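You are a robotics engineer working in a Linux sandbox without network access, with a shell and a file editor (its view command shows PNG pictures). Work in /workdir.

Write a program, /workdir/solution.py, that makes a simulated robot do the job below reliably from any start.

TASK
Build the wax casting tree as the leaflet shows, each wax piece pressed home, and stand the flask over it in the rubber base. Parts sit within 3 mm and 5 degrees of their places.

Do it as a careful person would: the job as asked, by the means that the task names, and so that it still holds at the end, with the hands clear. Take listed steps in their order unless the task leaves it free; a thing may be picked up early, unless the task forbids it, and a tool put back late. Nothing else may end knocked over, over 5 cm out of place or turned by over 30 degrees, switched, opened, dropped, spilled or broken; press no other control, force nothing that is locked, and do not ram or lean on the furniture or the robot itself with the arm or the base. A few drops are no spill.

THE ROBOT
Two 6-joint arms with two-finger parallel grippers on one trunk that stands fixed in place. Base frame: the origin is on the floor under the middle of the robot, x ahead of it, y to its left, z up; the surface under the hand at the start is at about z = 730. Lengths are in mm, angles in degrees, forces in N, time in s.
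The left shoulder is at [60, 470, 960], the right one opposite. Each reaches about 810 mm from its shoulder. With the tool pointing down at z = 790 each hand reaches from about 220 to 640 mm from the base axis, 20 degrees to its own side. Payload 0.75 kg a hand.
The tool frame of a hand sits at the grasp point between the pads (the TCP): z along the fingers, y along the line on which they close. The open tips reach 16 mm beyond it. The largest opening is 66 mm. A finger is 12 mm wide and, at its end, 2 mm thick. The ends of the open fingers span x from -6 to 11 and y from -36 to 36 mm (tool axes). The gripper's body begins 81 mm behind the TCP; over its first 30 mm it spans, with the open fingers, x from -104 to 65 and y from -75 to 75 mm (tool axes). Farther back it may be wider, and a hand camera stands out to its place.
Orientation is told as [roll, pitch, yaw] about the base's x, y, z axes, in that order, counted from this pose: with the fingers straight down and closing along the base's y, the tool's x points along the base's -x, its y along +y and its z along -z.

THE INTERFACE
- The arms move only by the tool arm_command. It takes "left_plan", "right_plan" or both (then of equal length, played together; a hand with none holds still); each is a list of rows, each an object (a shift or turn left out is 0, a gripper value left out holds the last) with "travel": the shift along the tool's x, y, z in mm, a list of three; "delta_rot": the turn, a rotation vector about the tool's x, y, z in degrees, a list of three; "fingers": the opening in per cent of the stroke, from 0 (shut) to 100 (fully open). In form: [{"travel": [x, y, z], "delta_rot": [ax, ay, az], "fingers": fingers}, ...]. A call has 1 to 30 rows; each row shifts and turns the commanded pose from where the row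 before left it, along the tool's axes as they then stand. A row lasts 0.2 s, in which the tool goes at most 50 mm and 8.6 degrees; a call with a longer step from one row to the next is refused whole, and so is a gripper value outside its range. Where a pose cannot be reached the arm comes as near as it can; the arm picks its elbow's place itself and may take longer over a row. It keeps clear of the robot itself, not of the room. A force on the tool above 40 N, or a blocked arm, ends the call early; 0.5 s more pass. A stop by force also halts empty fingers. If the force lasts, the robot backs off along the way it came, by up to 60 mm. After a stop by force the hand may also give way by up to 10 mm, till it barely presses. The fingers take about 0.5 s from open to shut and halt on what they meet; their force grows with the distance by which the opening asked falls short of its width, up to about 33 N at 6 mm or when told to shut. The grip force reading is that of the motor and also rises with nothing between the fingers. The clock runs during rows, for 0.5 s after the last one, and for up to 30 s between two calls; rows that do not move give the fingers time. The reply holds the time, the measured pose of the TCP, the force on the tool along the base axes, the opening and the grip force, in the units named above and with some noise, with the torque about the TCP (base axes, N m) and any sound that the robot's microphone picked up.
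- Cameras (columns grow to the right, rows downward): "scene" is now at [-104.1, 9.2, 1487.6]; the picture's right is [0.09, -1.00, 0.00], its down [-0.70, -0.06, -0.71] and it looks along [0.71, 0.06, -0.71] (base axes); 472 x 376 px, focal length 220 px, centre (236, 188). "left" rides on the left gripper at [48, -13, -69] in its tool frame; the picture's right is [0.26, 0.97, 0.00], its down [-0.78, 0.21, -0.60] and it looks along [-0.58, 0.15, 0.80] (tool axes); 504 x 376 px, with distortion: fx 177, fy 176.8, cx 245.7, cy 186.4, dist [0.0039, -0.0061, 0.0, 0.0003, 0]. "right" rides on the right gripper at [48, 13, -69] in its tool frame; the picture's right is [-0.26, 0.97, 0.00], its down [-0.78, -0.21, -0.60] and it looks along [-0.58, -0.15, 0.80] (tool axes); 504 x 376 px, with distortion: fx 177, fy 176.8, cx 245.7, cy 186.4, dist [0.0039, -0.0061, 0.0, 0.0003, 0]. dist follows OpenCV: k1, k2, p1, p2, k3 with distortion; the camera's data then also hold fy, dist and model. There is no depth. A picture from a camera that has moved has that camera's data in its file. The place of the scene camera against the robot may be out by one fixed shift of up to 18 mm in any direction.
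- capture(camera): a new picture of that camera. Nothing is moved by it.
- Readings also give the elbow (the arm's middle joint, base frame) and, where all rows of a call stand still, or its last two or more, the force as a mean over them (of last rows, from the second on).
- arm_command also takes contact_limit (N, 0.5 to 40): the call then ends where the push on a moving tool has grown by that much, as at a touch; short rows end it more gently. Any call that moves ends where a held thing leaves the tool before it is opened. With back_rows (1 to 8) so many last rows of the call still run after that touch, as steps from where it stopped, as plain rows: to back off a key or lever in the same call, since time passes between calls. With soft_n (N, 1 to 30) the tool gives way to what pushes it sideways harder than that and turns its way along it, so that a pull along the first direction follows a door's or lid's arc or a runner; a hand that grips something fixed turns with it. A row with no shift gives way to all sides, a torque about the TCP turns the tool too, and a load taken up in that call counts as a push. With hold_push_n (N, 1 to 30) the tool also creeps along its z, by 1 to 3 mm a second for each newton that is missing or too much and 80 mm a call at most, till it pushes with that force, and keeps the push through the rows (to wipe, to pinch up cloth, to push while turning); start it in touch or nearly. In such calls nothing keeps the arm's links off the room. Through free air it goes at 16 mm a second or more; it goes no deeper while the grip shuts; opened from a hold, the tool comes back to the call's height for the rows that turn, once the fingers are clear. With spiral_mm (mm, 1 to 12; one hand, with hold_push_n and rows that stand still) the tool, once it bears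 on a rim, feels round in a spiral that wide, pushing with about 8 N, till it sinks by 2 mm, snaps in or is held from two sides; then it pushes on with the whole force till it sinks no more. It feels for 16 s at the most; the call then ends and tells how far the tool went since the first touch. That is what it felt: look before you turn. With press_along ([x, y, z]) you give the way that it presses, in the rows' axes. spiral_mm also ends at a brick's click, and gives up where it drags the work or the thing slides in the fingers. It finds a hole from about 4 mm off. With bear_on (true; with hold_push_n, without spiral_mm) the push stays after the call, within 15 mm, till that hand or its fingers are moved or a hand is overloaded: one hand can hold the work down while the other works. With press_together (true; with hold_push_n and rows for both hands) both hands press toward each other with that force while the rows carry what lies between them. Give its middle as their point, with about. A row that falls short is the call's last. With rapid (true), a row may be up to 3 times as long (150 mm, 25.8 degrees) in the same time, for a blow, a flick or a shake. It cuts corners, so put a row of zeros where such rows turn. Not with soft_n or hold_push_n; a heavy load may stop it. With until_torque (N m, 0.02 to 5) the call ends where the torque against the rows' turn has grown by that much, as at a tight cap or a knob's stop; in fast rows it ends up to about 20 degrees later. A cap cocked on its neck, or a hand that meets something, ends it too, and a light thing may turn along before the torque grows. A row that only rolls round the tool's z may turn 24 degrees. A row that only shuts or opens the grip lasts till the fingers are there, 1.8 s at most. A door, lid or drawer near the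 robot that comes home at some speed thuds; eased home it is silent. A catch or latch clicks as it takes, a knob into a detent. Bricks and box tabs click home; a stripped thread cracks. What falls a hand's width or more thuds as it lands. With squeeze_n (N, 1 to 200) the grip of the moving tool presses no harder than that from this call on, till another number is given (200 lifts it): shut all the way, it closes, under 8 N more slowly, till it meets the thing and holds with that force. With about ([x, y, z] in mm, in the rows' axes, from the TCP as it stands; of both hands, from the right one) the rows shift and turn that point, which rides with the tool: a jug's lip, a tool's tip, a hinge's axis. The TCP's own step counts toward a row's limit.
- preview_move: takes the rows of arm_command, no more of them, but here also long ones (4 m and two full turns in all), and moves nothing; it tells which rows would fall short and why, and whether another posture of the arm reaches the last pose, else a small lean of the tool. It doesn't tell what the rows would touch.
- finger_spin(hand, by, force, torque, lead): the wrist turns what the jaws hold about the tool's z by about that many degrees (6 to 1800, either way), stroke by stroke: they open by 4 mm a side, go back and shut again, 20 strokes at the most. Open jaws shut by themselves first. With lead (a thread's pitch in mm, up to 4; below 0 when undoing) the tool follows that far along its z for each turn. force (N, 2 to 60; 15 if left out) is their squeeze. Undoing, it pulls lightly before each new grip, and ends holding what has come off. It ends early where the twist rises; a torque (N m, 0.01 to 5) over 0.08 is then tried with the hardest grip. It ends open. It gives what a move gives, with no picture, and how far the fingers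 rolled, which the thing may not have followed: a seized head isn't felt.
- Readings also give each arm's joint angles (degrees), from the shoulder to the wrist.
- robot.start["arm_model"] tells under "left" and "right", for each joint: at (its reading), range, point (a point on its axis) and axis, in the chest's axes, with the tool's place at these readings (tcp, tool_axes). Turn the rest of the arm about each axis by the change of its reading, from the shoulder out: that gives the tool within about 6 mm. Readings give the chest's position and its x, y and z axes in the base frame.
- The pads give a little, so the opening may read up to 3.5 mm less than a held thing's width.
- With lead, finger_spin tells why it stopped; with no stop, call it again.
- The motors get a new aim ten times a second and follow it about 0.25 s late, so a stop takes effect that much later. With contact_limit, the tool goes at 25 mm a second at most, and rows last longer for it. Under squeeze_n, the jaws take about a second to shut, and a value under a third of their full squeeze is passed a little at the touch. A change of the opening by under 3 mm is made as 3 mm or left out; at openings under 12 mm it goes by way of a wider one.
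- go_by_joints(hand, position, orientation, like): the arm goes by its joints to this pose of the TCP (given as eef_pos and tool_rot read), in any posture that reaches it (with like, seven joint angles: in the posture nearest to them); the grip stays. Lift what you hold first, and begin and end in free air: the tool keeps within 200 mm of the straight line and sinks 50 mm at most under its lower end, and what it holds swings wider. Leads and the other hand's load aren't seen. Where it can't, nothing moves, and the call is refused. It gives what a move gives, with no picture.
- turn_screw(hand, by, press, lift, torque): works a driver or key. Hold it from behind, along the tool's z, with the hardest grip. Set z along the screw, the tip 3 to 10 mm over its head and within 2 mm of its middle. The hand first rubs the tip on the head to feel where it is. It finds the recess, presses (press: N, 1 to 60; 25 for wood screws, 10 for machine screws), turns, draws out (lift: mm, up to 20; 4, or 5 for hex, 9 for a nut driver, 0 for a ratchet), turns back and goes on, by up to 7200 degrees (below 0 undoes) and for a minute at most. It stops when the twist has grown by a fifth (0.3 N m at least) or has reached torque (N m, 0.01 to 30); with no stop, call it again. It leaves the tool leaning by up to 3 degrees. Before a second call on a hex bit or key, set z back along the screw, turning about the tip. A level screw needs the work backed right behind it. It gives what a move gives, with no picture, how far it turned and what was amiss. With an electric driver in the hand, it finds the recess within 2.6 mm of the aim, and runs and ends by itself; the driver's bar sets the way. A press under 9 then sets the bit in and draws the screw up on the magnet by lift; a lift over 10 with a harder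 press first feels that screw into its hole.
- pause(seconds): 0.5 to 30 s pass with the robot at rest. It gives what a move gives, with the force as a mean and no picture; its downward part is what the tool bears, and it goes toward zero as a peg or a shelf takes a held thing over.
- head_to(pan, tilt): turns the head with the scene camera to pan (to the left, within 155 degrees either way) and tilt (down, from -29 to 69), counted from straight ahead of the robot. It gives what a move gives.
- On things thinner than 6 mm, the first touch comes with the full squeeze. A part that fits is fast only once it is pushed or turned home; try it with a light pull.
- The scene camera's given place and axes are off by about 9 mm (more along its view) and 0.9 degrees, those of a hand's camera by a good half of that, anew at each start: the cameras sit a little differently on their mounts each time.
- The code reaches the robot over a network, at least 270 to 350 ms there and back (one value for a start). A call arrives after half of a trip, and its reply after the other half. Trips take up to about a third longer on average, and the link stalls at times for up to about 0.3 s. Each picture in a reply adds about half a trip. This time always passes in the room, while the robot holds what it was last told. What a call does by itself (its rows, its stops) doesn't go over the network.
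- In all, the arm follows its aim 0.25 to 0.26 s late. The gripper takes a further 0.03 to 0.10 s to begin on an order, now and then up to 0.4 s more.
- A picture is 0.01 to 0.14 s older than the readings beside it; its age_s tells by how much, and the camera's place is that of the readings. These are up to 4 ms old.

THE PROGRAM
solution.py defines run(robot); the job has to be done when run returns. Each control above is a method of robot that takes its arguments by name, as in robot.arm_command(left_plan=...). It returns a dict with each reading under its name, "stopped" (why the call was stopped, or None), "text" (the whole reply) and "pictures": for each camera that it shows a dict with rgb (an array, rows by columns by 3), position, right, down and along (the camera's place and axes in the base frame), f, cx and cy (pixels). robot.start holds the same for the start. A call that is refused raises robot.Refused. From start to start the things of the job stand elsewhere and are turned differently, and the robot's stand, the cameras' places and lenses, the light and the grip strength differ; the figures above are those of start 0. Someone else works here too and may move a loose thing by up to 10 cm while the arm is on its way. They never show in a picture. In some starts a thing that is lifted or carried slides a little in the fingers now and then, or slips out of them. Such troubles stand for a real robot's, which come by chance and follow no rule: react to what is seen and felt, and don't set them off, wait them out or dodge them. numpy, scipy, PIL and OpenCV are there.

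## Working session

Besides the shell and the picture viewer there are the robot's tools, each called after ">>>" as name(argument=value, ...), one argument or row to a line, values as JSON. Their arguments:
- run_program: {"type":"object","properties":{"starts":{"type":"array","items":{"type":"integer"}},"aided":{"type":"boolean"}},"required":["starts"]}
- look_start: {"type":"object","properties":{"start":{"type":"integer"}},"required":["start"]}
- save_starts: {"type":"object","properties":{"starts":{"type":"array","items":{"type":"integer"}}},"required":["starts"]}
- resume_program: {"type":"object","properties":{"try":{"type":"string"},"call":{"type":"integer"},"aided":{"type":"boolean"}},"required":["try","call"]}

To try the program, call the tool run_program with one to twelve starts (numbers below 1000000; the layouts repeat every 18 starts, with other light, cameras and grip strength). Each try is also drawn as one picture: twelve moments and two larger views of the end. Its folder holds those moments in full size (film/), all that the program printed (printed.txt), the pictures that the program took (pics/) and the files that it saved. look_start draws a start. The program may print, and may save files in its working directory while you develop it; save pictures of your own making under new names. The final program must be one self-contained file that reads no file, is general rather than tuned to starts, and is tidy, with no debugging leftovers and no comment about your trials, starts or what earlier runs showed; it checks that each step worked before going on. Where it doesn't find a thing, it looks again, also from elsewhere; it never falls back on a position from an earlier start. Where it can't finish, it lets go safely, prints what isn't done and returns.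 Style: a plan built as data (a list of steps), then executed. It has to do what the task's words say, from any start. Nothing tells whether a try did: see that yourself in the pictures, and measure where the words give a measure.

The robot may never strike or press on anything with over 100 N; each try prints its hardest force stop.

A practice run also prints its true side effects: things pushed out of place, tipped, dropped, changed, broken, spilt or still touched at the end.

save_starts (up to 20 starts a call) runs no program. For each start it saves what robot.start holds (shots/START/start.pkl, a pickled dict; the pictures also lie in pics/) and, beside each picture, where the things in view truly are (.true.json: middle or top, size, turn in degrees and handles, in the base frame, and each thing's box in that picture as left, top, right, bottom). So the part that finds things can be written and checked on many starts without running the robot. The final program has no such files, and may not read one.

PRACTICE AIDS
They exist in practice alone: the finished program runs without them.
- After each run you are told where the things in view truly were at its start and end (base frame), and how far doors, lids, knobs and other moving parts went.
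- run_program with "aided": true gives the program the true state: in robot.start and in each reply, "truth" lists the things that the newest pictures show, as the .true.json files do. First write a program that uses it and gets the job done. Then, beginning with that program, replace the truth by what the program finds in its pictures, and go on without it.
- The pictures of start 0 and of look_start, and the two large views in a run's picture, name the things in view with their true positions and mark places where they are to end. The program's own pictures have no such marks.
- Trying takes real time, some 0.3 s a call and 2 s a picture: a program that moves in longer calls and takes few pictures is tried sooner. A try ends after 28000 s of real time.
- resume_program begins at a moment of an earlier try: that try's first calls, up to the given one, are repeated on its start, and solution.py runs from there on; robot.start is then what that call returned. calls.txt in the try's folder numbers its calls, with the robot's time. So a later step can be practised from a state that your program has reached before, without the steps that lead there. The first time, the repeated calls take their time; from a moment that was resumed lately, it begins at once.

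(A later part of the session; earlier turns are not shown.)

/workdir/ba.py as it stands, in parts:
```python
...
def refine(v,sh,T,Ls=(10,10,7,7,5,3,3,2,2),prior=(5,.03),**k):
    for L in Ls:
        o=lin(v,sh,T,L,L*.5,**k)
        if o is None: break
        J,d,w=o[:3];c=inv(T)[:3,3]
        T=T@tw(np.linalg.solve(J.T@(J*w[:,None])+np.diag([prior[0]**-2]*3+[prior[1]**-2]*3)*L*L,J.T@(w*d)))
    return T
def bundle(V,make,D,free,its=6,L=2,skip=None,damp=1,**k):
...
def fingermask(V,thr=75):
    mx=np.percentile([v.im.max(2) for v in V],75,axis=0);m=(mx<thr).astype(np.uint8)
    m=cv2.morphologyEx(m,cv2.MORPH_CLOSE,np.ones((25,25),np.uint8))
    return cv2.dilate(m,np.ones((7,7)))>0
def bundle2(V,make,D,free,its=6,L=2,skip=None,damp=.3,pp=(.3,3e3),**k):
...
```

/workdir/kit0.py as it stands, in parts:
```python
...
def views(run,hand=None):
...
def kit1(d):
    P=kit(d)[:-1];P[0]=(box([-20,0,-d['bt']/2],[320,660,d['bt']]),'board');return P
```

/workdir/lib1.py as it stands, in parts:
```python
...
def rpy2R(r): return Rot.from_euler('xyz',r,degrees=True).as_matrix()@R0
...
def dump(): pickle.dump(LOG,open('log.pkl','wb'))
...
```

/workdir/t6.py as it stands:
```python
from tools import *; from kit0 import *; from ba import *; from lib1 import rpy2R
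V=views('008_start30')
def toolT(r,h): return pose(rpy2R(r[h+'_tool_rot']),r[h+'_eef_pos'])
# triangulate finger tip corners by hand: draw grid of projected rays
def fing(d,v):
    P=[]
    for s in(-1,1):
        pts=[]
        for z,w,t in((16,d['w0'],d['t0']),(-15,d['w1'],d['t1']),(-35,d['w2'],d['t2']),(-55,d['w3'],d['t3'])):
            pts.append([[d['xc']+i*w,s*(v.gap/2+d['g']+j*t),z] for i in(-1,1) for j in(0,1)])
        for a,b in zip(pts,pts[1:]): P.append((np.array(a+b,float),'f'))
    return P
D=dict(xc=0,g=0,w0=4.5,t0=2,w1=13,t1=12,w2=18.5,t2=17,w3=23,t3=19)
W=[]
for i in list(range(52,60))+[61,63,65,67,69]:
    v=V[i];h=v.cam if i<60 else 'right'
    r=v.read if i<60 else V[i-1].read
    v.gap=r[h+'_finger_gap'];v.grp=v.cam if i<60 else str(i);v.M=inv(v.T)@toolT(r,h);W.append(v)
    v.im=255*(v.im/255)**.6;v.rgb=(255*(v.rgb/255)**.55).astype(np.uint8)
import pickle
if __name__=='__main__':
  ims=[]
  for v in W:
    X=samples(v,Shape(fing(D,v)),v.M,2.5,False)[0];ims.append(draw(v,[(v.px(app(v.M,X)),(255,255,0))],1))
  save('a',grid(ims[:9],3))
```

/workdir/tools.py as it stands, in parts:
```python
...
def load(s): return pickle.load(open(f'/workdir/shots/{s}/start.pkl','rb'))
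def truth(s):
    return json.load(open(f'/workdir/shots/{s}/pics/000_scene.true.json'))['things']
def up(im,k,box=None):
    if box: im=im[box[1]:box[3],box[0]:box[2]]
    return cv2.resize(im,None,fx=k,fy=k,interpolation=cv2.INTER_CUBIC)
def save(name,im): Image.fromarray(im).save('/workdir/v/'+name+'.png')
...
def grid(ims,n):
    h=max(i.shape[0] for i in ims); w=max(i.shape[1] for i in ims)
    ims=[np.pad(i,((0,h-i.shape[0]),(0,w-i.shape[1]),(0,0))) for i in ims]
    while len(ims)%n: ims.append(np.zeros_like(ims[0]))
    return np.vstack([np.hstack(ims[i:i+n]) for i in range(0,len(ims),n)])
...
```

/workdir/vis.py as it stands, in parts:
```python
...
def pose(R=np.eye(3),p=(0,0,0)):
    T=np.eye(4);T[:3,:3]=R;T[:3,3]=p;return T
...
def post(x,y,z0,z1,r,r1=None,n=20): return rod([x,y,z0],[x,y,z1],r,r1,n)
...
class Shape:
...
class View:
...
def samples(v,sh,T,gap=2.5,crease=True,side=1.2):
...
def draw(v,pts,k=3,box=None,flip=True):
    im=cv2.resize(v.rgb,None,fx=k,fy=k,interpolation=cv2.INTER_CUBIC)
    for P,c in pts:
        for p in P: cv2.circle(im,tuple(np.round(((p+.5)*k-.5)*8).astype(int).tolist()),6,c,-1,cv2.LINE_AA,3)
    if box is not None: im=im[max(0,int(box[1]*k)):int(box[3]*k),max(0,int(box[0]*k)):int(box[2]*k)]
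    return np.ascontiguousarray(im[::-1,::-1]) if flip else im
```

View /workdir/v/a.png

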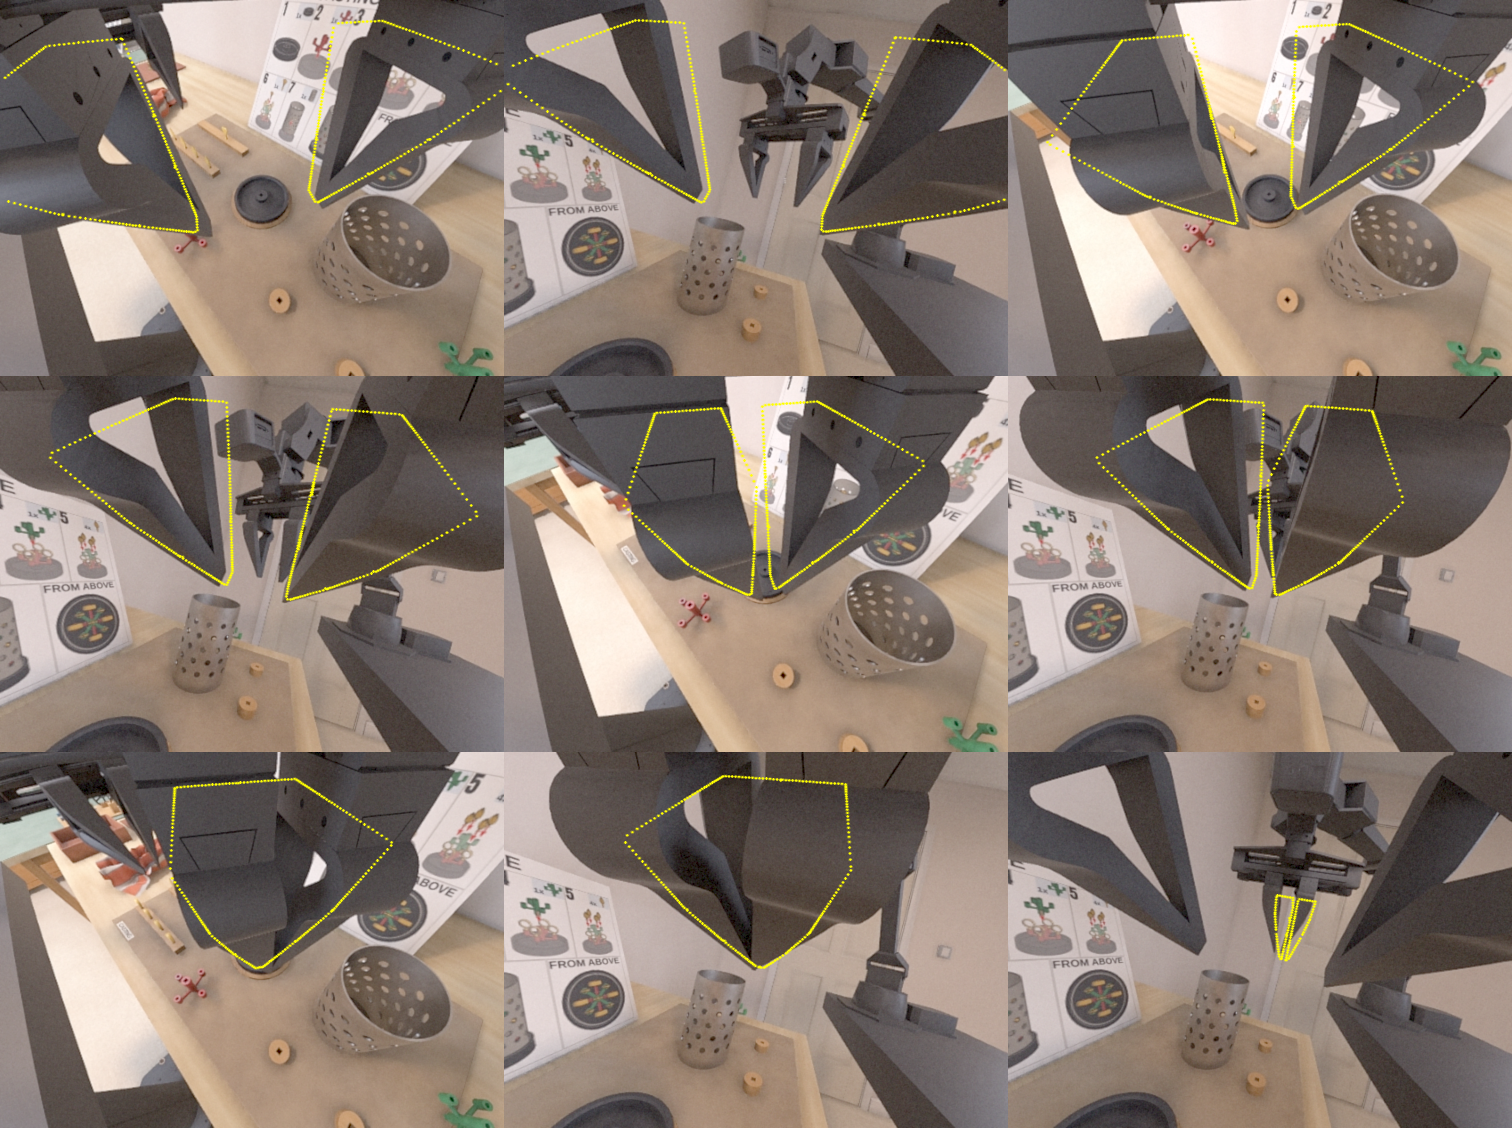

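```bash
cd /workdir && cat > t7.py <<'E'
from t6 import *
ZS=(16,-5,-25,-42,-52,-58,-64)
def fing(d,v):
    P=[]
    for s in(-1,1):
        pts=[[[x,s*(v.gap/2+y),z] for x in(d['f%d'%k],d['n%d'%k]) for y in(d['i%d'%k],d['o%d'%k])] for k,z in enumerate(ZS)]
        for a,b in zip(pts,pts[1:]): P.append((np.array(a+b,float),'f'))
    return P
D={}
for k,(z,t) in enumerate(zip(ZS,(1.5,9,15,19,20,20,20))):
    w=4.5+(16-max(z,-58))*.27-(3 if k==6 else 0);c=2.5
    D.update({'f%d'%k:c-w,'n%d'%k:c+w,'i%d'%k:(16-z)*.03,'o%d'%k:t+(16-z)*.03})
for v in W:
    if v.grp in('left','right'): v.M=v.M@pose(p=[-2.5,0,0])
    else: v.M=refine(v,Shape(fing(D,v)),v.M,crease=False,gap=1.5,skip=lambda X,a,b:X[:,2]<-60)
sk=lambda X,a,b:X[:,2]<-20
for L in(14,10,7,5): bundle2(W[:8],fing,D,[],its=3,L=L,skip=sk,crease=False,pp=(1,3e5))
sk=lambda X,a,b:X[:,2]<-63.5
for L in(10,7,5,3,2): bundle2(W,fing,D,[k for k in D],its=3,L=L,skip=sk,crease=False,damp=L*L/2,pp=(1,1e5))
ims=[]
for v in W:
    X=samples(v,Shape(fing(D,v)),v.M,2.5,False)[0];ims.append(draw(v,[(v.px(app(v.M,X)),(255,255,0))],1))
    r=v.read;print(v.grp,round(v.rms,2),round(v.frac,2),inv(v.M)[:3,3].round(1))
save('a',grid(ims[:8]+ims[10:11],3));pickle.dump(D,open('fing.pkl','wb'))
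E
python3 t7.py | tail -14
```

```text
rms 0.364 {'f0': -1.7, 'n0': 8.13, 'i0': 0.25, 'o0': 1.58, 'f1': -8.74, 'n1': 12.63, 'i1': 2.14, 'o1': 10.61, 'f2': -14.31, 'n2': 17.11, 'i2': 3.51, 'o2': 18.67, 'f3': -17.64, 'n3': 22.55, 'i3': 4.23, 'o3': 22.77, 'f4': -19.39, 'n4': 26.37, 'i4': 2.89, 'o4': 22.88, 'f5': -22.89, 'n5': 27.73, 'i5': 2.11, 'o5': 24.1, 'f6': -19.37, 'n6': 24.48, 'i6': 3.02, 'o6': 22.99}
right 0.35 0.43 [ 51.9  16.1 -78.8]
left 0.26 0.52 [ 48.6 -14.7 -64.9]
right 0.36 0.34 [ 52.3  15.7 -79.1]
left 0.32 0.45 [ 48.9 -14.4 -65. ]
right 0.45 0.22 [ 52.6  15.6 -79.1]
left 0.32 0.36 [ 48.8 -14.5 -64.8]
right 0.37 0.31 [ 52.6  15.8 -79.2]
left 0.6 0.16 [ 48.8 -14.4 -64.7]
61 0.32 0.38 [-220.6   28.1   15.8]
63 0.32 0.47 [-138.5  167.    10.2]
65 0.37 0.44 [ 14.8 220.2  12.1]
67 0.33 0.5 [162.2 134.9  10.2]
69 0.37 0.33 [229.  -29.8  21.2]
```

View /workdir/v/a.png

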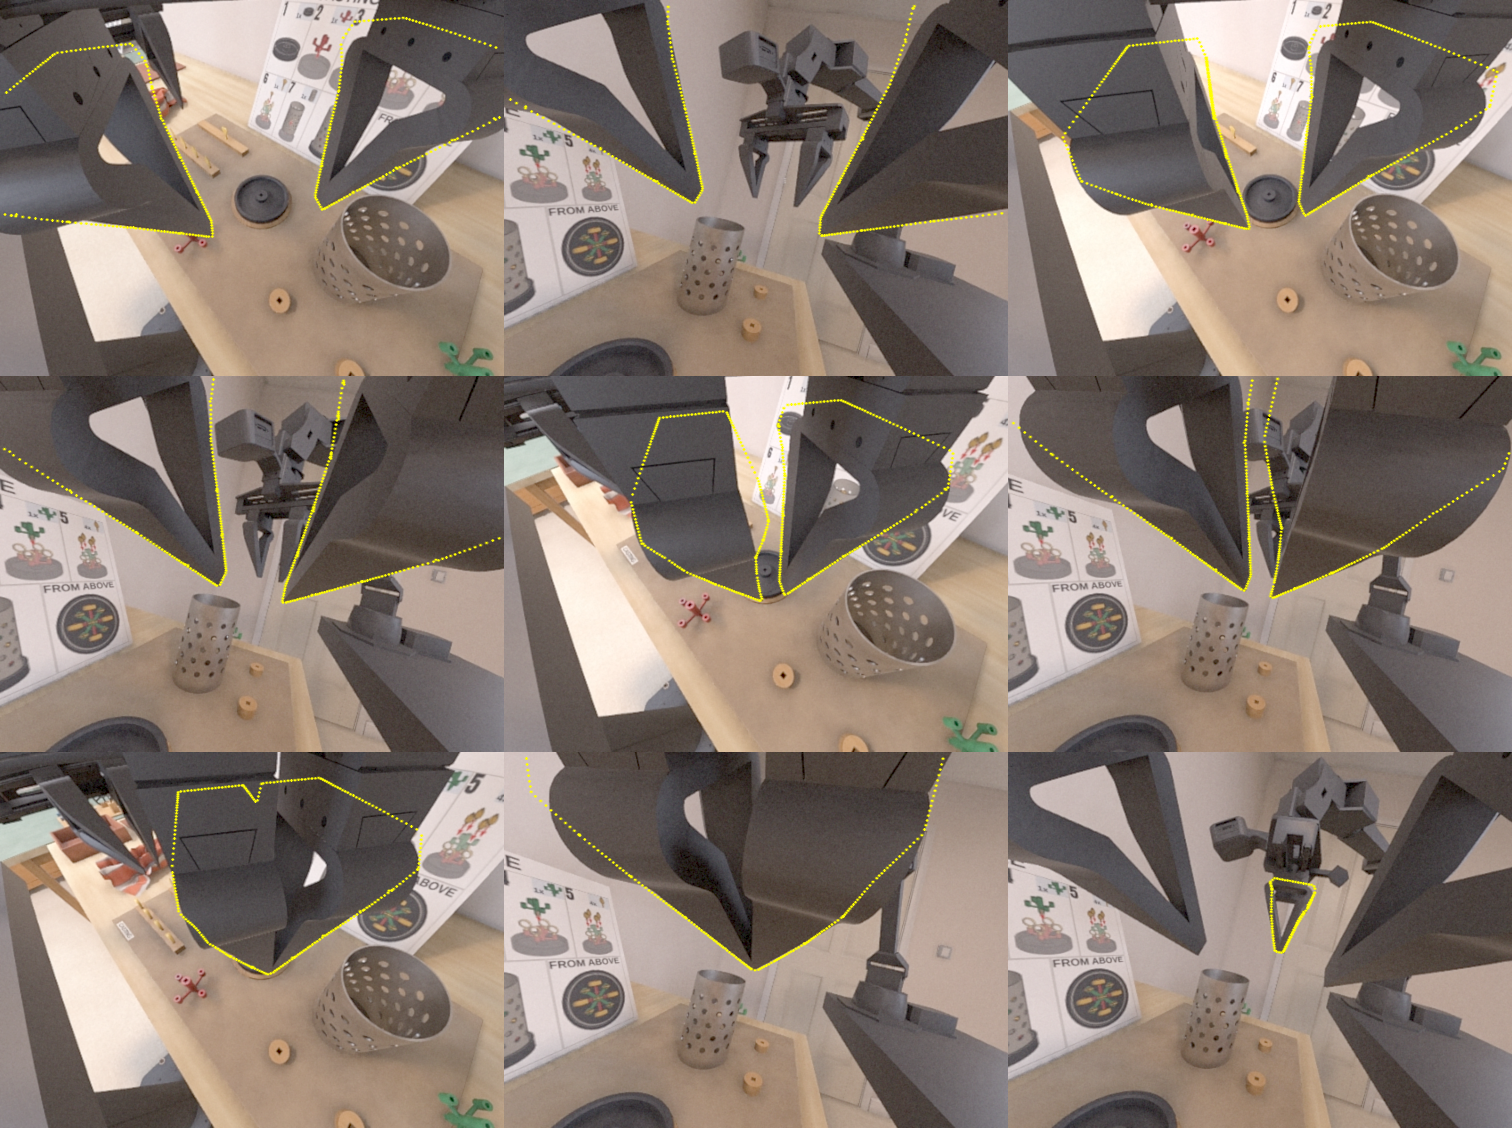

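```bash
cd /workdir && cat > t7.py <<'E'
from t6 import *
ZS=(16,-5,-25,-42,-52,-58,-64)
def fing(d,v):
    P=[]
    for s in(-1,1):
        pts=[[[x,s*(v.gap/2+y),z] for x in(d['f%d'%k],d['n%d'%k]) for y in(d['sl']*(16-z)+d['g'],d['o%d'%k])] for k,z in enumerate(ZS)]
        for a,b in zip(pts,pts[1:]): P.append((np.array(a+b,float),'f'))
    return P
D=dict(sl=.1,g=.2)
for k,(z,t) in enumerate(zip(ZS,(1.5,10.6,19,24,26,27,27))):
    D.update({'f%d'%k:[-1.7,-8,-14,-18,-20,-21,-19][k],'n%d'%k:[8,13,18,24,28,28,24][k],'o%d'%k:t})
for v in W:
    if v.grp in('left','right'): v.M=pose(v.M[:3,:3],-v.M[:3,:3]@([52.3,15.7,-79] if v.grp=='right' else [48.8,-14.5,-64.9]))
    else: v.M=refine(v,Shape(fing(D,v)),v.M,crease=False,gap=1.5,skip=lambda X,a,b:X[:,2]<-60)
sk=lambda X,a,b:X[:,2]<-60
for L in(14,10,7,5,3,2): bundle2(W,fing,D,[k for k in D],its=4,L=L,skip=sk,crease=False,damp=L*L/3,pp=(1,1e5))
ims=[]
for v in W:
    X=samples(v,Shape(fing(D,v)),v.M,2.5,False)[0];ims.append(draw(v,[(v.px(app(v.M,X)),(255,255,0))],1))
    r=v.read;print(v.grp,round(v.rms,2),round(v.frac,2),inv(v.M)[:3,3].round(1),np.degrees(Rot.from_matrix((inv(toolT(r,v.cam))@v.T@v.M)[:3,:3]).as_rotvec()).round(2))
save('a',grid(ims[:8]+ims[10:11],3));pickle.dump(D,open('fing.pkl','wb'))
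E
python3 t7.py | tail -14
```

```text
rms 0.334 {'sl': 0.09, 'g': -0.15, 'f0': 1.59, 'n0': 8.37, 'o0': -0.15, 'f1': -5.95, 'n1': 13.1, 'o1': 8.13, 'f2': -12.49, 'n2': 16.98, 'o2': 17.42, 'f3': -18.09, 'n3': 20.72, 'o3': 24.09, 'f4': -21.5, 'n4': 29.42, 'o4': 25.09, 'f5': -23.27, 'n5': 28.59, 'o5': 26.09, 'f6': -19.96, 'n6': 23.98, 'o6': 27.5}
right 0.48 0.3 [ 52.7  17.2 -82.8] [0.71 0.29 0.31]
left 0.29 0.59 [ 50.1 -13.4 -70.2] [-0.8   0.46 -0.32]
right 0.34 0.53 [ 52.7  17.2 -82.8] [0.71 0.29 0.31]
left 0.31 0.56 [ 50.1 -13.4 -70.2] [-0.8   0.46 -0.32]
right 0.29 0.54 [ 52.7  17.2 -82.8] [0.71 0.29 0.31]
left 0.32 0.54 [ 50.1 -13.4 -70.2] [-0.8   0.46 -0.32]
right 0.52 0.22 [ 52.7  17.2 -82.8] [0.71 0.29 0.31]
left 0.56 0.2 [ 50.1 -13.4 -70.2] [-0.8   0.46 -0.32]
61 0.25 0.74 [-215.1   13.3    3.8] [ 83.05  -0.27 158.42]
63 0.28 0.62 [-141.7  160.     3.7] [ -63.71   27.82 -124.23]
65 0.24 0.7 [ 20.7 219.3  -2.3] [-40.05  42.81 -83.29]
67 0.25 0.67 [168.  136.8   3.4] [-19.91  52.32 -41.04]
69 0.22 0.8 [219.2 -15.1   5.1] [-0.29 54.91 -0.83]
```

View /workdir/v/a.png

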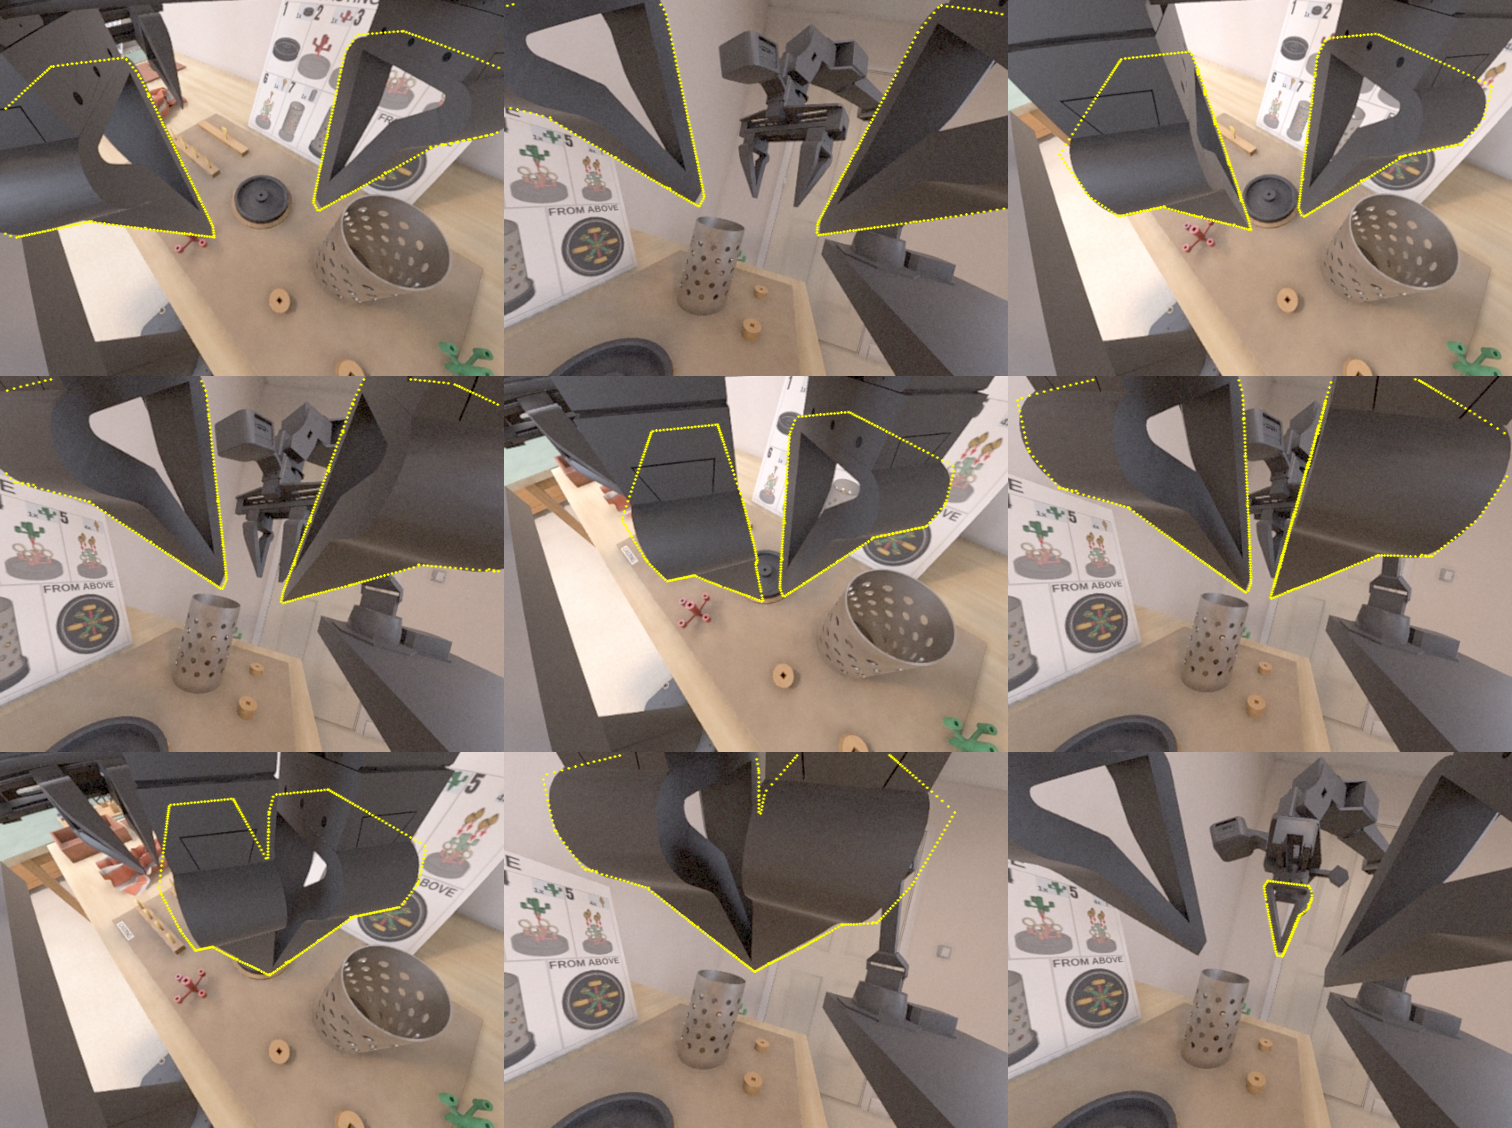

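```bash
cd /workdir && cat > t8.py <<'E'
from t6 import *
ZS=(16,-20,-38,-48,-54,-60)
def fing(d,v):
    P=[]
    for s in(-1,1):
        pts=[[[x,s*(v.gap/2+y),z] for x in(d['f%d'%k],d['n%d'%k]) for y in(d['sl']*(16-z)+d['g'],d['o%d'%k])] for k,z in enumerate(ZS)]
        for a,b in zip(pts,pts[1:]): P.append((np.array(a+b,float),'f'))
    return P
D=dict(sl=.09,g=.2)
for k,(z,t) in enumerate(zip(ZS,(1.5,17,24,25,26,27))):
    D.update({'f%d'%k:[0,-12.2,-18,-21.5,-23,-20][k],'n%d'%k:[9.2,16.8,20.7,29.4,28.6,24][k],'o%d'%k:t})
W=W[:6]+W[8:]
for v in W:
    if v.grp in('left','right'): v.M=pose(v.M[:3,:3],-v.M[:3,:3]@([52.7,16.5,-78.8] if v.grp=='right' else [50.1,-14.4,-66.2]))
    else: v.M=refine(v,Shape(fing(D,v)),v.M,crease=False,gap=1.5,skip=lambda X,a,b:X[:,2]<-56)
sk=lambda X,a,b:X[:,2]<-56
bundle2(W,fing,D,[],its=4,L=4,skip=sk,crease=False,pp=(1,1e5))
for L in(3,2,2): bundle2(W,fing,D,[k for k in D],its=4,L=L,skip=sk,crease=False,damp=L*L/3,pp=(1,1e5),gap=1.5)
ims=[]
for v in W[:6]:
    X=samples(v,Shape(fing(D,v)),v.M,2.5,False)[0];ims.append(draw(v,[(v.px(app(v.M,X)),(255,255,0))],3,(165,120,335,230)))
    r=v.read;print(v.grp,round(v.rms,2),round(v.frac,2),inv(v.M)[:3,3].round(1),np.degrees(Rot.from_matrix((inv(toolT(r,v.cam))@v.T@v.M)[:3,:3]).as_rotvec()).round(2))
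save('a',grid(ims,3));pickle.dump(D,open('fing.pkl','wb'))
out=[]
for s in range(18):
    S=load(s)
    for h in('left','right'):
        v=View(S['pictures'][h]);v.im=255*(v.im/255)**.6;v.gap=S[h+'_finger_gap'];M0=inv(v.T)@toolT(S,h);sh=Shape(fing(D,v));best=None
        for dz in(-8,0,8):
            M=refine(v,sh,pose(p=[0,0,dz])@M0,Ls=(16,12,8,6,4,3,2,2),prior=(6,.004),crease=False,skip=lambda X,a,b:X[:,2]<-38)
            sc=lin(v,sh,M,2,.7,lambda X,a,b:X[:,2]<-38,crease=False)[2].mean()
            if best is None or sc>best[0]: best=sc,M
        E=M0@inv(best[1]);out.append(np.r_[h=='left',best[0],inv(best[1])[:3,3],E[:3,3],np.degrees(Rot.from_matrix(E[:3,:3]).as_rotvec())])
out=np.array(out);np.set_printoptions(suppress=True,precision=2,linewidth=150)
for k in(1,0): o=out[out[:,0]==k];print(o[:8,1:]);print(o.mean(0)[1:],o.std(0)[1:],sep='\n')
E
python3 t8.py | tail -28
```

```text
rms 0.286 {'sl': 0.09, 'g': 0.13, 'f0': 0.21, 'n0': 9.37, 'o0': 1.1, 'f1': -12.17, 'n1': 16.82, 'o1': 17.09, 'f2': -18.18, 'n2': 20.7, 'o2': 24.41, 'f3': -21.58, 'n3': 29.54, 'o3': 25.33, 'f4': -23.51, 'n4': 29.17, 'o4': 26.04, 'f5': -21.59, 'n5': 24.51, 'o5': 27.86}
rms 0.281 {'sl': 0.09, 'g': 0.11, 'f0': 0.25, 'n0': 9.37, 'o0': 1.07, 'f1': -12.16, 'n1': 16.81, 'o1': 17.1, 'f2': -18.18, 'n2': 20.68, 'o2': 24.45, 'f3': -21.58, 'n3': 29.55, 'o3': 25.36, 'f4': -23.53, 'n4': 29.27, 'o4': 25.98, 'f5': -22.07, 'n5': 24.66, 'o5': 27.88}
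right 0.46 0.33 [ 53.2  17.4 -79. ] [0.61 0.57 0.27]
left 0.27 0.67 [ 50.3 -13.9 -66.3] [-0.62  0.63 -0.13]
right 0.34 0.54 [ 53.2  17.4 -79. ] [0.61 0.57 0.27]
left 0.26 0.66 [ 50.3 -13.9 -66.3] [-0.62  0.63 -0.13]
right 0.28 0.56 [ 53.2  17.4 -79. ] [0.61 0.57 0.27]
left 0.34 0.53 [ 50.3 -13.9 -66.3] [-0.62  0.63 -0.13]
[[  0.8   54.03 -18.44 -81.78  -4.2    1.47 -15.26  -0.19   0.02  -0.2 ]
 [  0.78  54.32 -15.66 -72.58  -1.21  -3.4   -6.95   0.1   -0.06  -0.13]
 [  0.81  47.09 -18.   -72.49  -5.61   1.94  -3.59  -0.06   0.04  -0.17]
 [  0.81  54.53  -9.79 -81.67   4.1    3.2  -14.03  -0.13   0.01  -0.51]
 [  0.74  48.75  -7.59 -71.76   5.46   2.75  -2.26   0.13   0.05   0.19]
 [  0.25  43.31 -10.53 -60.78   0.5   -1.07   9.37  -0.23   0.11   0.  ]
 [  0.78  47.65 -13.11 -74.    -0.52   2.99  -4.35  -0.27   0.05   0.23]
 [  0.69  47.79 -15.36 -70.84  -2.86   0.6   -2.35  -0.49  -0.    -0.13]]
[  0.72  50.63 -12.64 -74.13   0.65   1.07  -6.42  -0.17   0.03  -0.07]
[0.13 3.91 3.36 6.19 3.3  2.57 7.46 0.17 0.07 0.27]
[[  0.61  53.36   9.51 -70.55  -4.95  -2.91  -2.98  -0.05   0.02  -0.05]
 [  0.78  57.16  11.05 -79.43  -3.78  -1.17 -13.01  -0.04   0.     0.35]
 [  0.74  52.28   9.47 -79.13  -3.58   2.95  -9.44  -0.4    0.03  -0.46]
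 [  0.82  47.94  12.79 -63.38   0.33  -3.37   5.12  -0.05   0.12  -0.05]
 [  0.73  41.44  10.69 -58.15   0.04  -1.9   13.05  -0.53  -0.13   0.58]
 [  0.74  42.76  15.39 -68.81   4.07   3.     3.53  -0.03  -0.15  -0.02]
 [  0.74  47.69  13.34 -67.15   0.76  -1.1    2.45  -0.64   0.08  -0.25]
 [  0.77  48.32  11.07 -58.88  -1.79  -6.1    9.08  -0.17  -0.12   0.3 ]]
[  0.69  49.49  11.51 -68.81  -1.55  -1.5    0.04  -0.3    0.04  -0.03]
[0.14 4.83 2.03 7.13 2.72 2.24 8.16 0.22 0.1  0.31]
```

View /workdir/v/a.png

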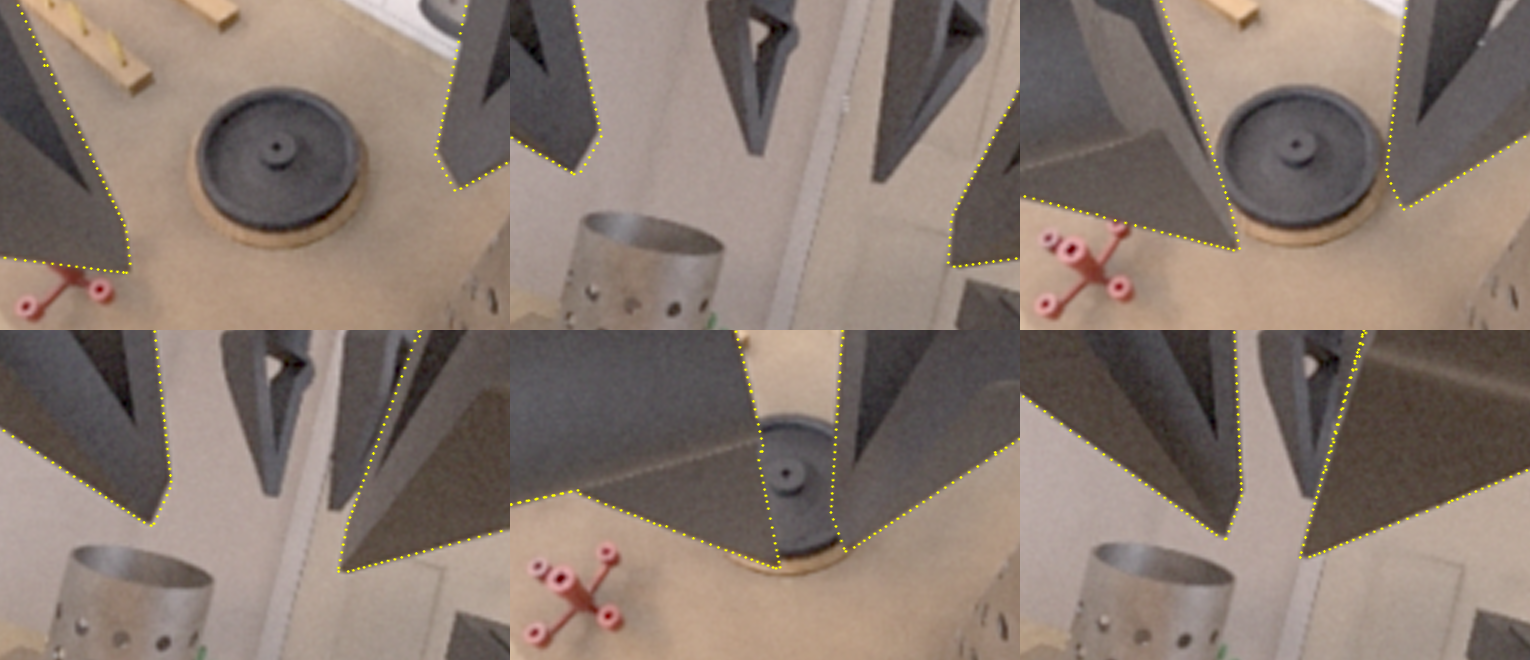

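```bash
cd /workdir && cat > t9.py <<'E'
from tools import *; from kit0 import *; from ba import *
V=views('008_start30')
def collar(d): return [(post(0,0,9,d['cz'],d['c0'],d['c1'],n=14),'y')]
def ring(d):
    n=20
    return collar(d)+[(np.array([[s*w,r*np.cos(t),d['zc']+r*np.sin(t)] for r,w in((d['ri'],d['wi']),((d['ri']+d['ro'])/2,d['wm']),(d['ro'],d['wo'])) for s in(-1,1) for t in(2*np.pi*i/n,2*np.pi*(i+1)/n)]),'y') for i in range(n)]
def plate(Z):
    def f(d):
        S=[[[s*d['t'],k*d['w%d'%i],z+(d['dz'] if i==len(Z)-1 else 0)] for s in(-1,1) for k in(-1,1)] for i,z in enumerate(Z)]
        return collar(d)+[(np.array(a+b,float),'y') for a,b in zip(S,S[1:])]
    return f
ZL=(13,16,20,25,30,35,39,42);ZF=(13,18,24,30,35,38,40)
C=dict(cz=13,c0=3.5,c1=2)
ims=[]
for make,idx,c,D in [(ring,range(12,17),[360,260,744],dict(C,zc=25,ri=9,ro=11,wi=2.2,wm=2.6,wo=1.8)),(plate(ZL),range(17,21),[450,260,744],dict(C,t=1.3,dz=0,**{'w%d'%i:w for i,w in enumerate((1.5,4,7,8.5,7.8,5.5,2.8,.3))})),(plate(ZF),range(21,26),[540,160,744],dict(C,t=1.3,dz=0,**{'w%d'%i:w for i,w in enumerate((1.5,2.7,5,8.3,11,7.5,2))}))]:
    W=[V[i] for i in idx];sh=Shape(make(D));kt=Shape(kit1(D1))
    for v in W:
        v.block=fingermask(V[1:28:2]) 
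        K=inv(v.T)@pose(p=[470,-30,739]);K=refine(v,kt,K,Ls=(14,14,10,10,7,5,3,3,2,2))
        T=K@pose(p=np.array(c)-[470,-30,739])
        v.M=refine(v,sh,T,Ls=(5,4,3,3,2,2),prior=(2,.01),crease=False,gap=1.2);print((inv(T)@v.M)[:3,3].round(1),end=' ')
    for L in(3,2,2): sh=bundle(W,make,D,[k for k in D if k not in('zc','w3')],L=L,crease=False,gap=1.2,damp=3)
    for v in (W+W[:1])[:5]:
        X=samples(v,sh,v.M,1.5,False)[0];P=v.px(app(v.M,X));c0=P.mean(0)
        ims.append(draw(v,[(P,(0,0,255))],4,np.r_[c0-40,c0+40]));print(round(v.rms,2),round(v.frac,2),end=' | ')
save('a',grid(ims,5))
E
python3 t9.py
```

```text
[ 0.3  1.2 -0.6] [-1.1  0.8  1.4] [-0.2 -0.8 -0.5] [ 0.1  0.8 -1. ] [-0.5  1.  -0.8] rms 0.563 {'cz': 13.03, 'c0': 3.54, 'c1': 2.08, 'ri': 8.82, 'ro': 10.83, 'wi': 2.54, 'wm': 2.99, 'wo': 2.52}
rms 0.368 {'cz': 13.03, 'c0': 3.33, 'c1': 2.06, 'ri': 8.8, 'ro': 10.76, 'wi': 2.34, 'wm': 2.85, 'wo': 2.37}
rms 0.354 {'cz': 13.03, 'c0': 3.17, 'c1': 2.05, 'ri': 8.93, 'ro': 10.67, 'wi': 2.32, 'wm': 2.81, 'wo': 2.41}
0.3 0.55 | 0.27 0.55 | 0.44 0.12 | 0.43 0.14 | 0.33 0.24 | [-0.6 -0.4 -0.7] [-2.   0.  -1.4] [ 0.3 -1.1 -0.8] [0.1 0.5 0.9] rms 0.432 {'cz': 13.14, 'c0': 3.43, 'c1': 2.28, 't': 1.34, 'dz': 0.39, 'w0': 1.51, 'w1': 3.86, 'w2': 6.95, 'w4': 7.43, 'w5': 5.81, 'w6': 3.32, 'w7': 0.41}
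rms 0.303 {'cz': 13.07, 'c0': 3.57, 'c1': 2.28, 't': 1.35, 'dz': 0.49, 'w0': 1.61, 'w1': 3.88, 'w2': 6.84, 'w4': 7.52, 'w5': 5.91, 'w6': 3.28, 'w7': 0.29}
rms 0.294 {'cz': 12.98, 'c0': 3.5, 'c1': 2.26, 't': 1.36, 'dz': 0.49, 'w0': 1.52, 'w1': 3.75, 'w2': 6.81, 'w4': 7.7, 'w5': 5.98, 'w6': 3.28, 'w7': 0.31}
0.22 0.68 | 0.23 0.72 | 0.34 0.12 | 0.39 0.08 | 0.22 0.68 | [-0.  -1.6 -2.1] [ 0.9 -0.3  0.4] [ 2.7  1.  -0.5] [-0.7  0.2  1.3] [-0.   0.5 -0.8] rms 0.469 {'cz': 12.78, 'c0': 2.9, 'c1': 1.54, 't': 0.91, 'dz': -0.08, 'w0': 1.38, 'w1': 2.73, 'w2': 4.76, 'w4': 11.12, 'w5': 8.47, 'w6': 1.9}
rms 0.319 {'cz': 12.71, 'c0': 2.62, 'c1': 1.74, 't': 0.78, 'dz': 0.14, 'w0': 1.59, 'w1': 2.81, 'w2': 4.8, 'w4': 11.21, 'w5': 8.89, 'w6': 2.1}
rms 0.302 {'cz': 12.53, 'c0': 2.44, 'c1': 1.87, 't': 0.71, 'dz': 0.39, 'w0': 1.71, 'w1': 2.94, 'w2': 4.77, 'w4': 11.33, 'w5': 9.33, 'w6': 2.3}
0.33 0.51 | 0.18 0.79 | 0.25 0.52 | 0.42 0.15 | 0.33 0.24 | 
```

View /workdir/v/a.png

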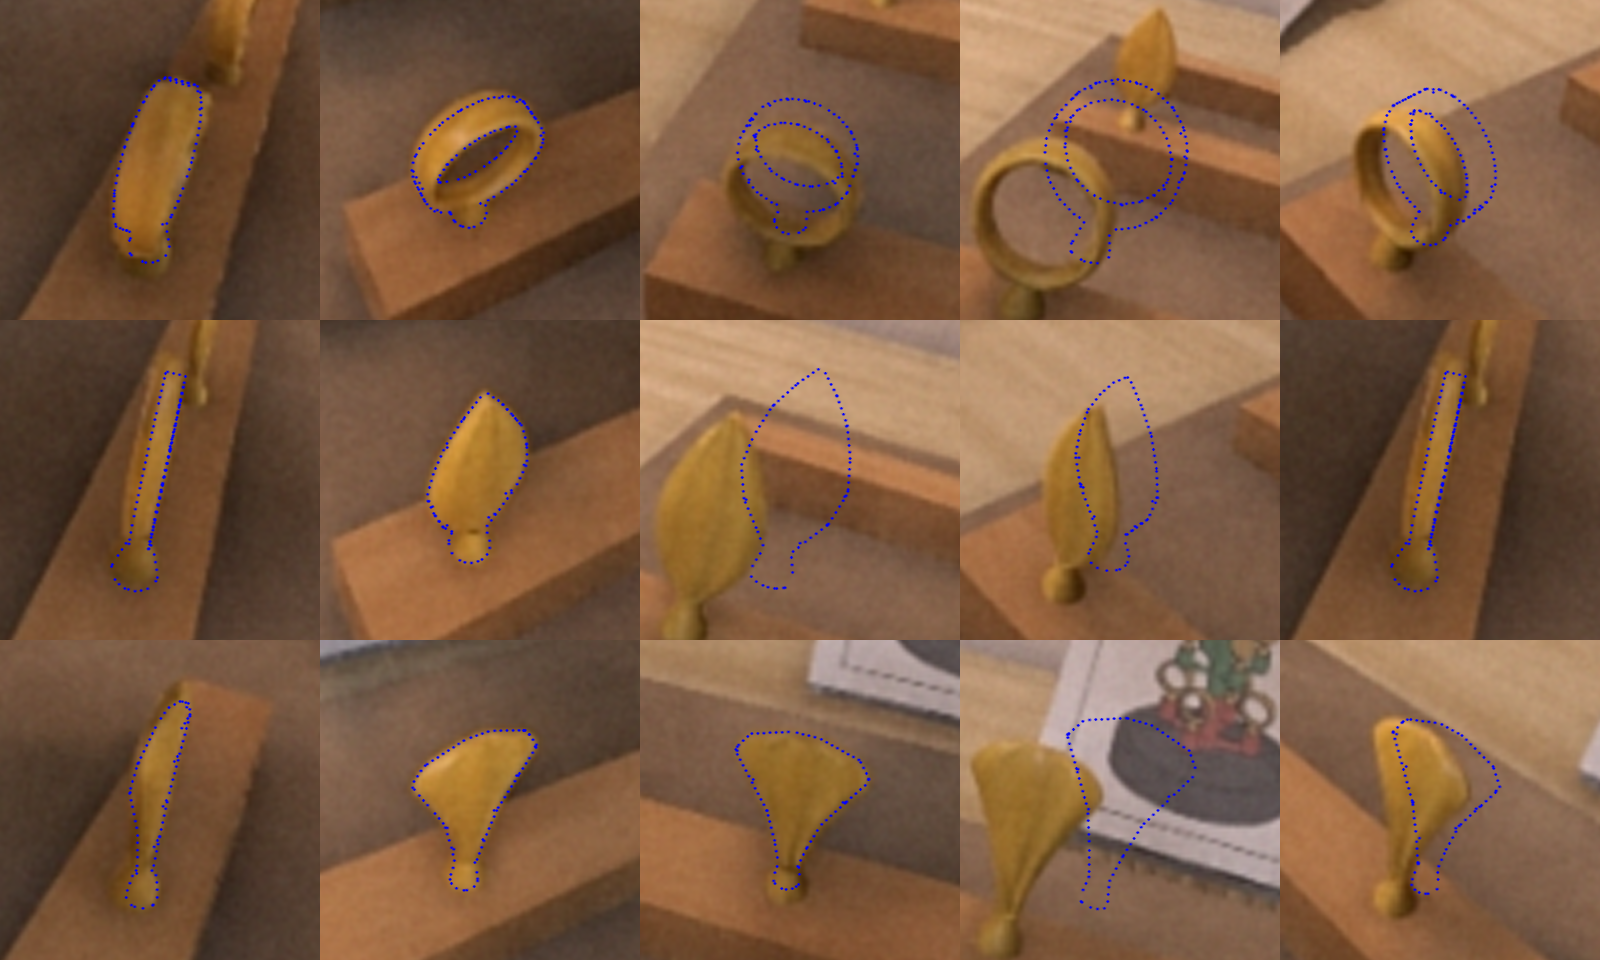

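```bash
cd /workdir && cat > t4.py <<'E'
from tools import *; from kit0 import *; from lib1 import rpy2R
np.set_printoptions(suppress=True,precision=3,linewidth=150)
S=load(0)
for h in('left','right'):
    m=S['arm_model'][h]
    for k in m: print(h,k,m[k])
print([k for k in S])
print({k:v for k,v in S['pictures']['left'].items() if k!='rgb'})
for h in('left','right'):
    E=[]
    for s in range(18):
        S=load(s);v=View(S['pictures'][h]);M=inv(pose(rpy2R(S[h+'_tool_rot']),S[h+'_eef_pos']))@v.T;E.append(np.r_[M[:3,3],np.degrees(Rot.from_matrix(M[:3,:3]).as_rotvec()),v.f,v.c])
    print(np.mean(E,0),np.std(E,0))
print([ (load(s)['pictures']['scene']['f'],np.round(load(s)['chest position'],1).tolist(),load(s)['head pan, tilt']) for s in range(0,18,3)])
print([[t['foot_top_z'] for t in truth(s) if 'board' in t['name']] for s in range(18)])
E
python3 t4.py
```

```text
left at [11.96, 5.97, 0.0, 95.77, 0.08, 79.01, 11.91]
left range [[-175.0, 175.0], [-104.0, 70.0], [0.0, 0.0], [2.0, 178.0], [-175.0, 175.0], [-105.0, 126.0], [-175.0, 175.0]]
left point [[60.0, 470.0, -48.1], [60.0, 470.0, 0.0], [60.0, 470.0, 0.0], [148.5, 451.3, 292.2], [340.0, 410.7, 251.5], [435.8, 390.4, 231.1], [434.4, 390.6, 126.4]]
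left axis [[0.0, 0.0, -1.0], [0.2072, 0.9783, 0.0], [0.0, 0.0, 0.0], [0.2072, 0.9783, 0.0], [-0.9578, 0.2028, 0.2035], [0.2069, 0.9784, -0.0014], [0.013, -0.0013, 0.9999]]
left slides [False, False, False, False, False, False, False]
left tcp [433.3, 390.7, 31.4]
left tool_axes [[-0.9999, -0.0002, 0.0122], [-0.0002, 1.0, 0.0013], [-0.0122, 0.0013, -0.9999]]
right at [63.77, 35.38, 0.0, 58.36, 0.06, 86.94, 63.54]
right range [[-175.0, 175.0], [-104.0, 70.0], [0.0, 0.0], [2.0, 178.0], [-175.0, 175.0], [-105.0, 126.0], [-175.0, 175.0]]
right point [[60.0, -470.0, -48.0], [60.0, -470.0, 0.0], [60.0, -470.0, 0.0], [158.2, -270.6, 210.1], [246.4, -91.6, 197.1], [290.6, -2.1, 190.5], [289.9, -3.2, 85.8]]
right axis [[0.0, 0.0, 1.0], [-0.897, 0.442, 0.0], [0.0, 0.0, 0.0], [-0.897, 0.442, 0.0], [0.4411, 0.8951, -0.0653], [-0.897, 0.4421, 0.001], [-0.0062, -0.0103, -0.9999]]
right slides [False, False, False, False, False, False, False]
right tcp [289.4, -4.2, -9.2]
right tool_axes [[-1.0, -0.003, 0.0055], [-0.0031, 0.9999, -0.0103], [-0.0054, -0.0103, -0.9999]]
['stopped', 'text', 'time_s', 'left_eef_pos', 'left_tool_rot', 'left_force', 'left_torque', 'left_finger_gap', 'left_grasp_force', 'left_joint angles', 'left_elbow', 'right_eef_pos', 'right_tool_rot', 'right_force', 'right_torque', 'right_finger_gap', 'right_grasp_force', 'right_joint angles', 'right_elbow', 'chest position', 'chest axes', 'head pan, tilt', 'pictures', 'arm_model']
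{'position': array([ 386.6,  378.1, 1060.7]), 'right': array([-0.257,  0.966,  0.002]), 'down': array([0.782, 0.206, 0.588]), 'along': array([ 0.568,  0.153, -0.809]), 'f': 177.0, 'cx': 245.7, 'cy': 186.4, 'fy': 176.8, 'dist': array([ 0.004, -0.006,  0.   ,  0.   ,  0.   ]), 'model': 'radial', 'age_s': 0.022}
[ 47.586 -12.506 -68.337 -31.158 -24.003  72.434 177.    176.8   245.7   186.4  ] [0.525 0.253 0.688 0.049 0.071 0.059 0.    0.    0.    0.   ]
[ 47.95   12.704 -69.732 -25.708 -33.396 100.8   177.    176.8   245.7   186.4  ] [0.392 0.365 0.104 0.059 0.06  0.049 0.    0.    0.    0.   ]
[(219.5, [0.0, -0.0, 960.0], [5.1, 44.8]), (201.9, [0.1, 0.1, 959.8], [-22.6, 57.0]), (198.7, [0.0, -0.0, 960.1], [-2.2, 55.6]), (239.2, [0.0, -0.2, 960.0], [-14.4, 50.1]), (218.1, [-0.1, 0.0, 960.1], [-8.3, 57.8]), (194.8, [-0.1, 0.1, 960.0], [-15.7, 58.2])]
[[[730.0, 753.0]], [[730.0, 753.0]], [[730.0, 753.0]], [[730.0, 753.0]], [[730.0, 753.0]], [[730.0, 753.0]], [[730.0, 753.0]], [[730.0, 753.0]], [[730.0, 753.0]], [[730.0, 753.0]], [[730.0, 753.0]], [[730.0, 753.0]], [[730.0, 753.0]], [[730.0, 753.0]], [[730.0, 753.0]], [[730.0, 753.0]], [[730.0, 753.0]], [[730.0, 753.0]]]
```

```bash
cd /workdir && cat > t4.py <<'E'
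from tools import *
save('a',grid([up(load(s)['pictures']['scene']['rgb'],1.3,(50,90,430,300)) for s in range(18)][:12],3))
E
python3 t4.py
```

```text
(no output)
```

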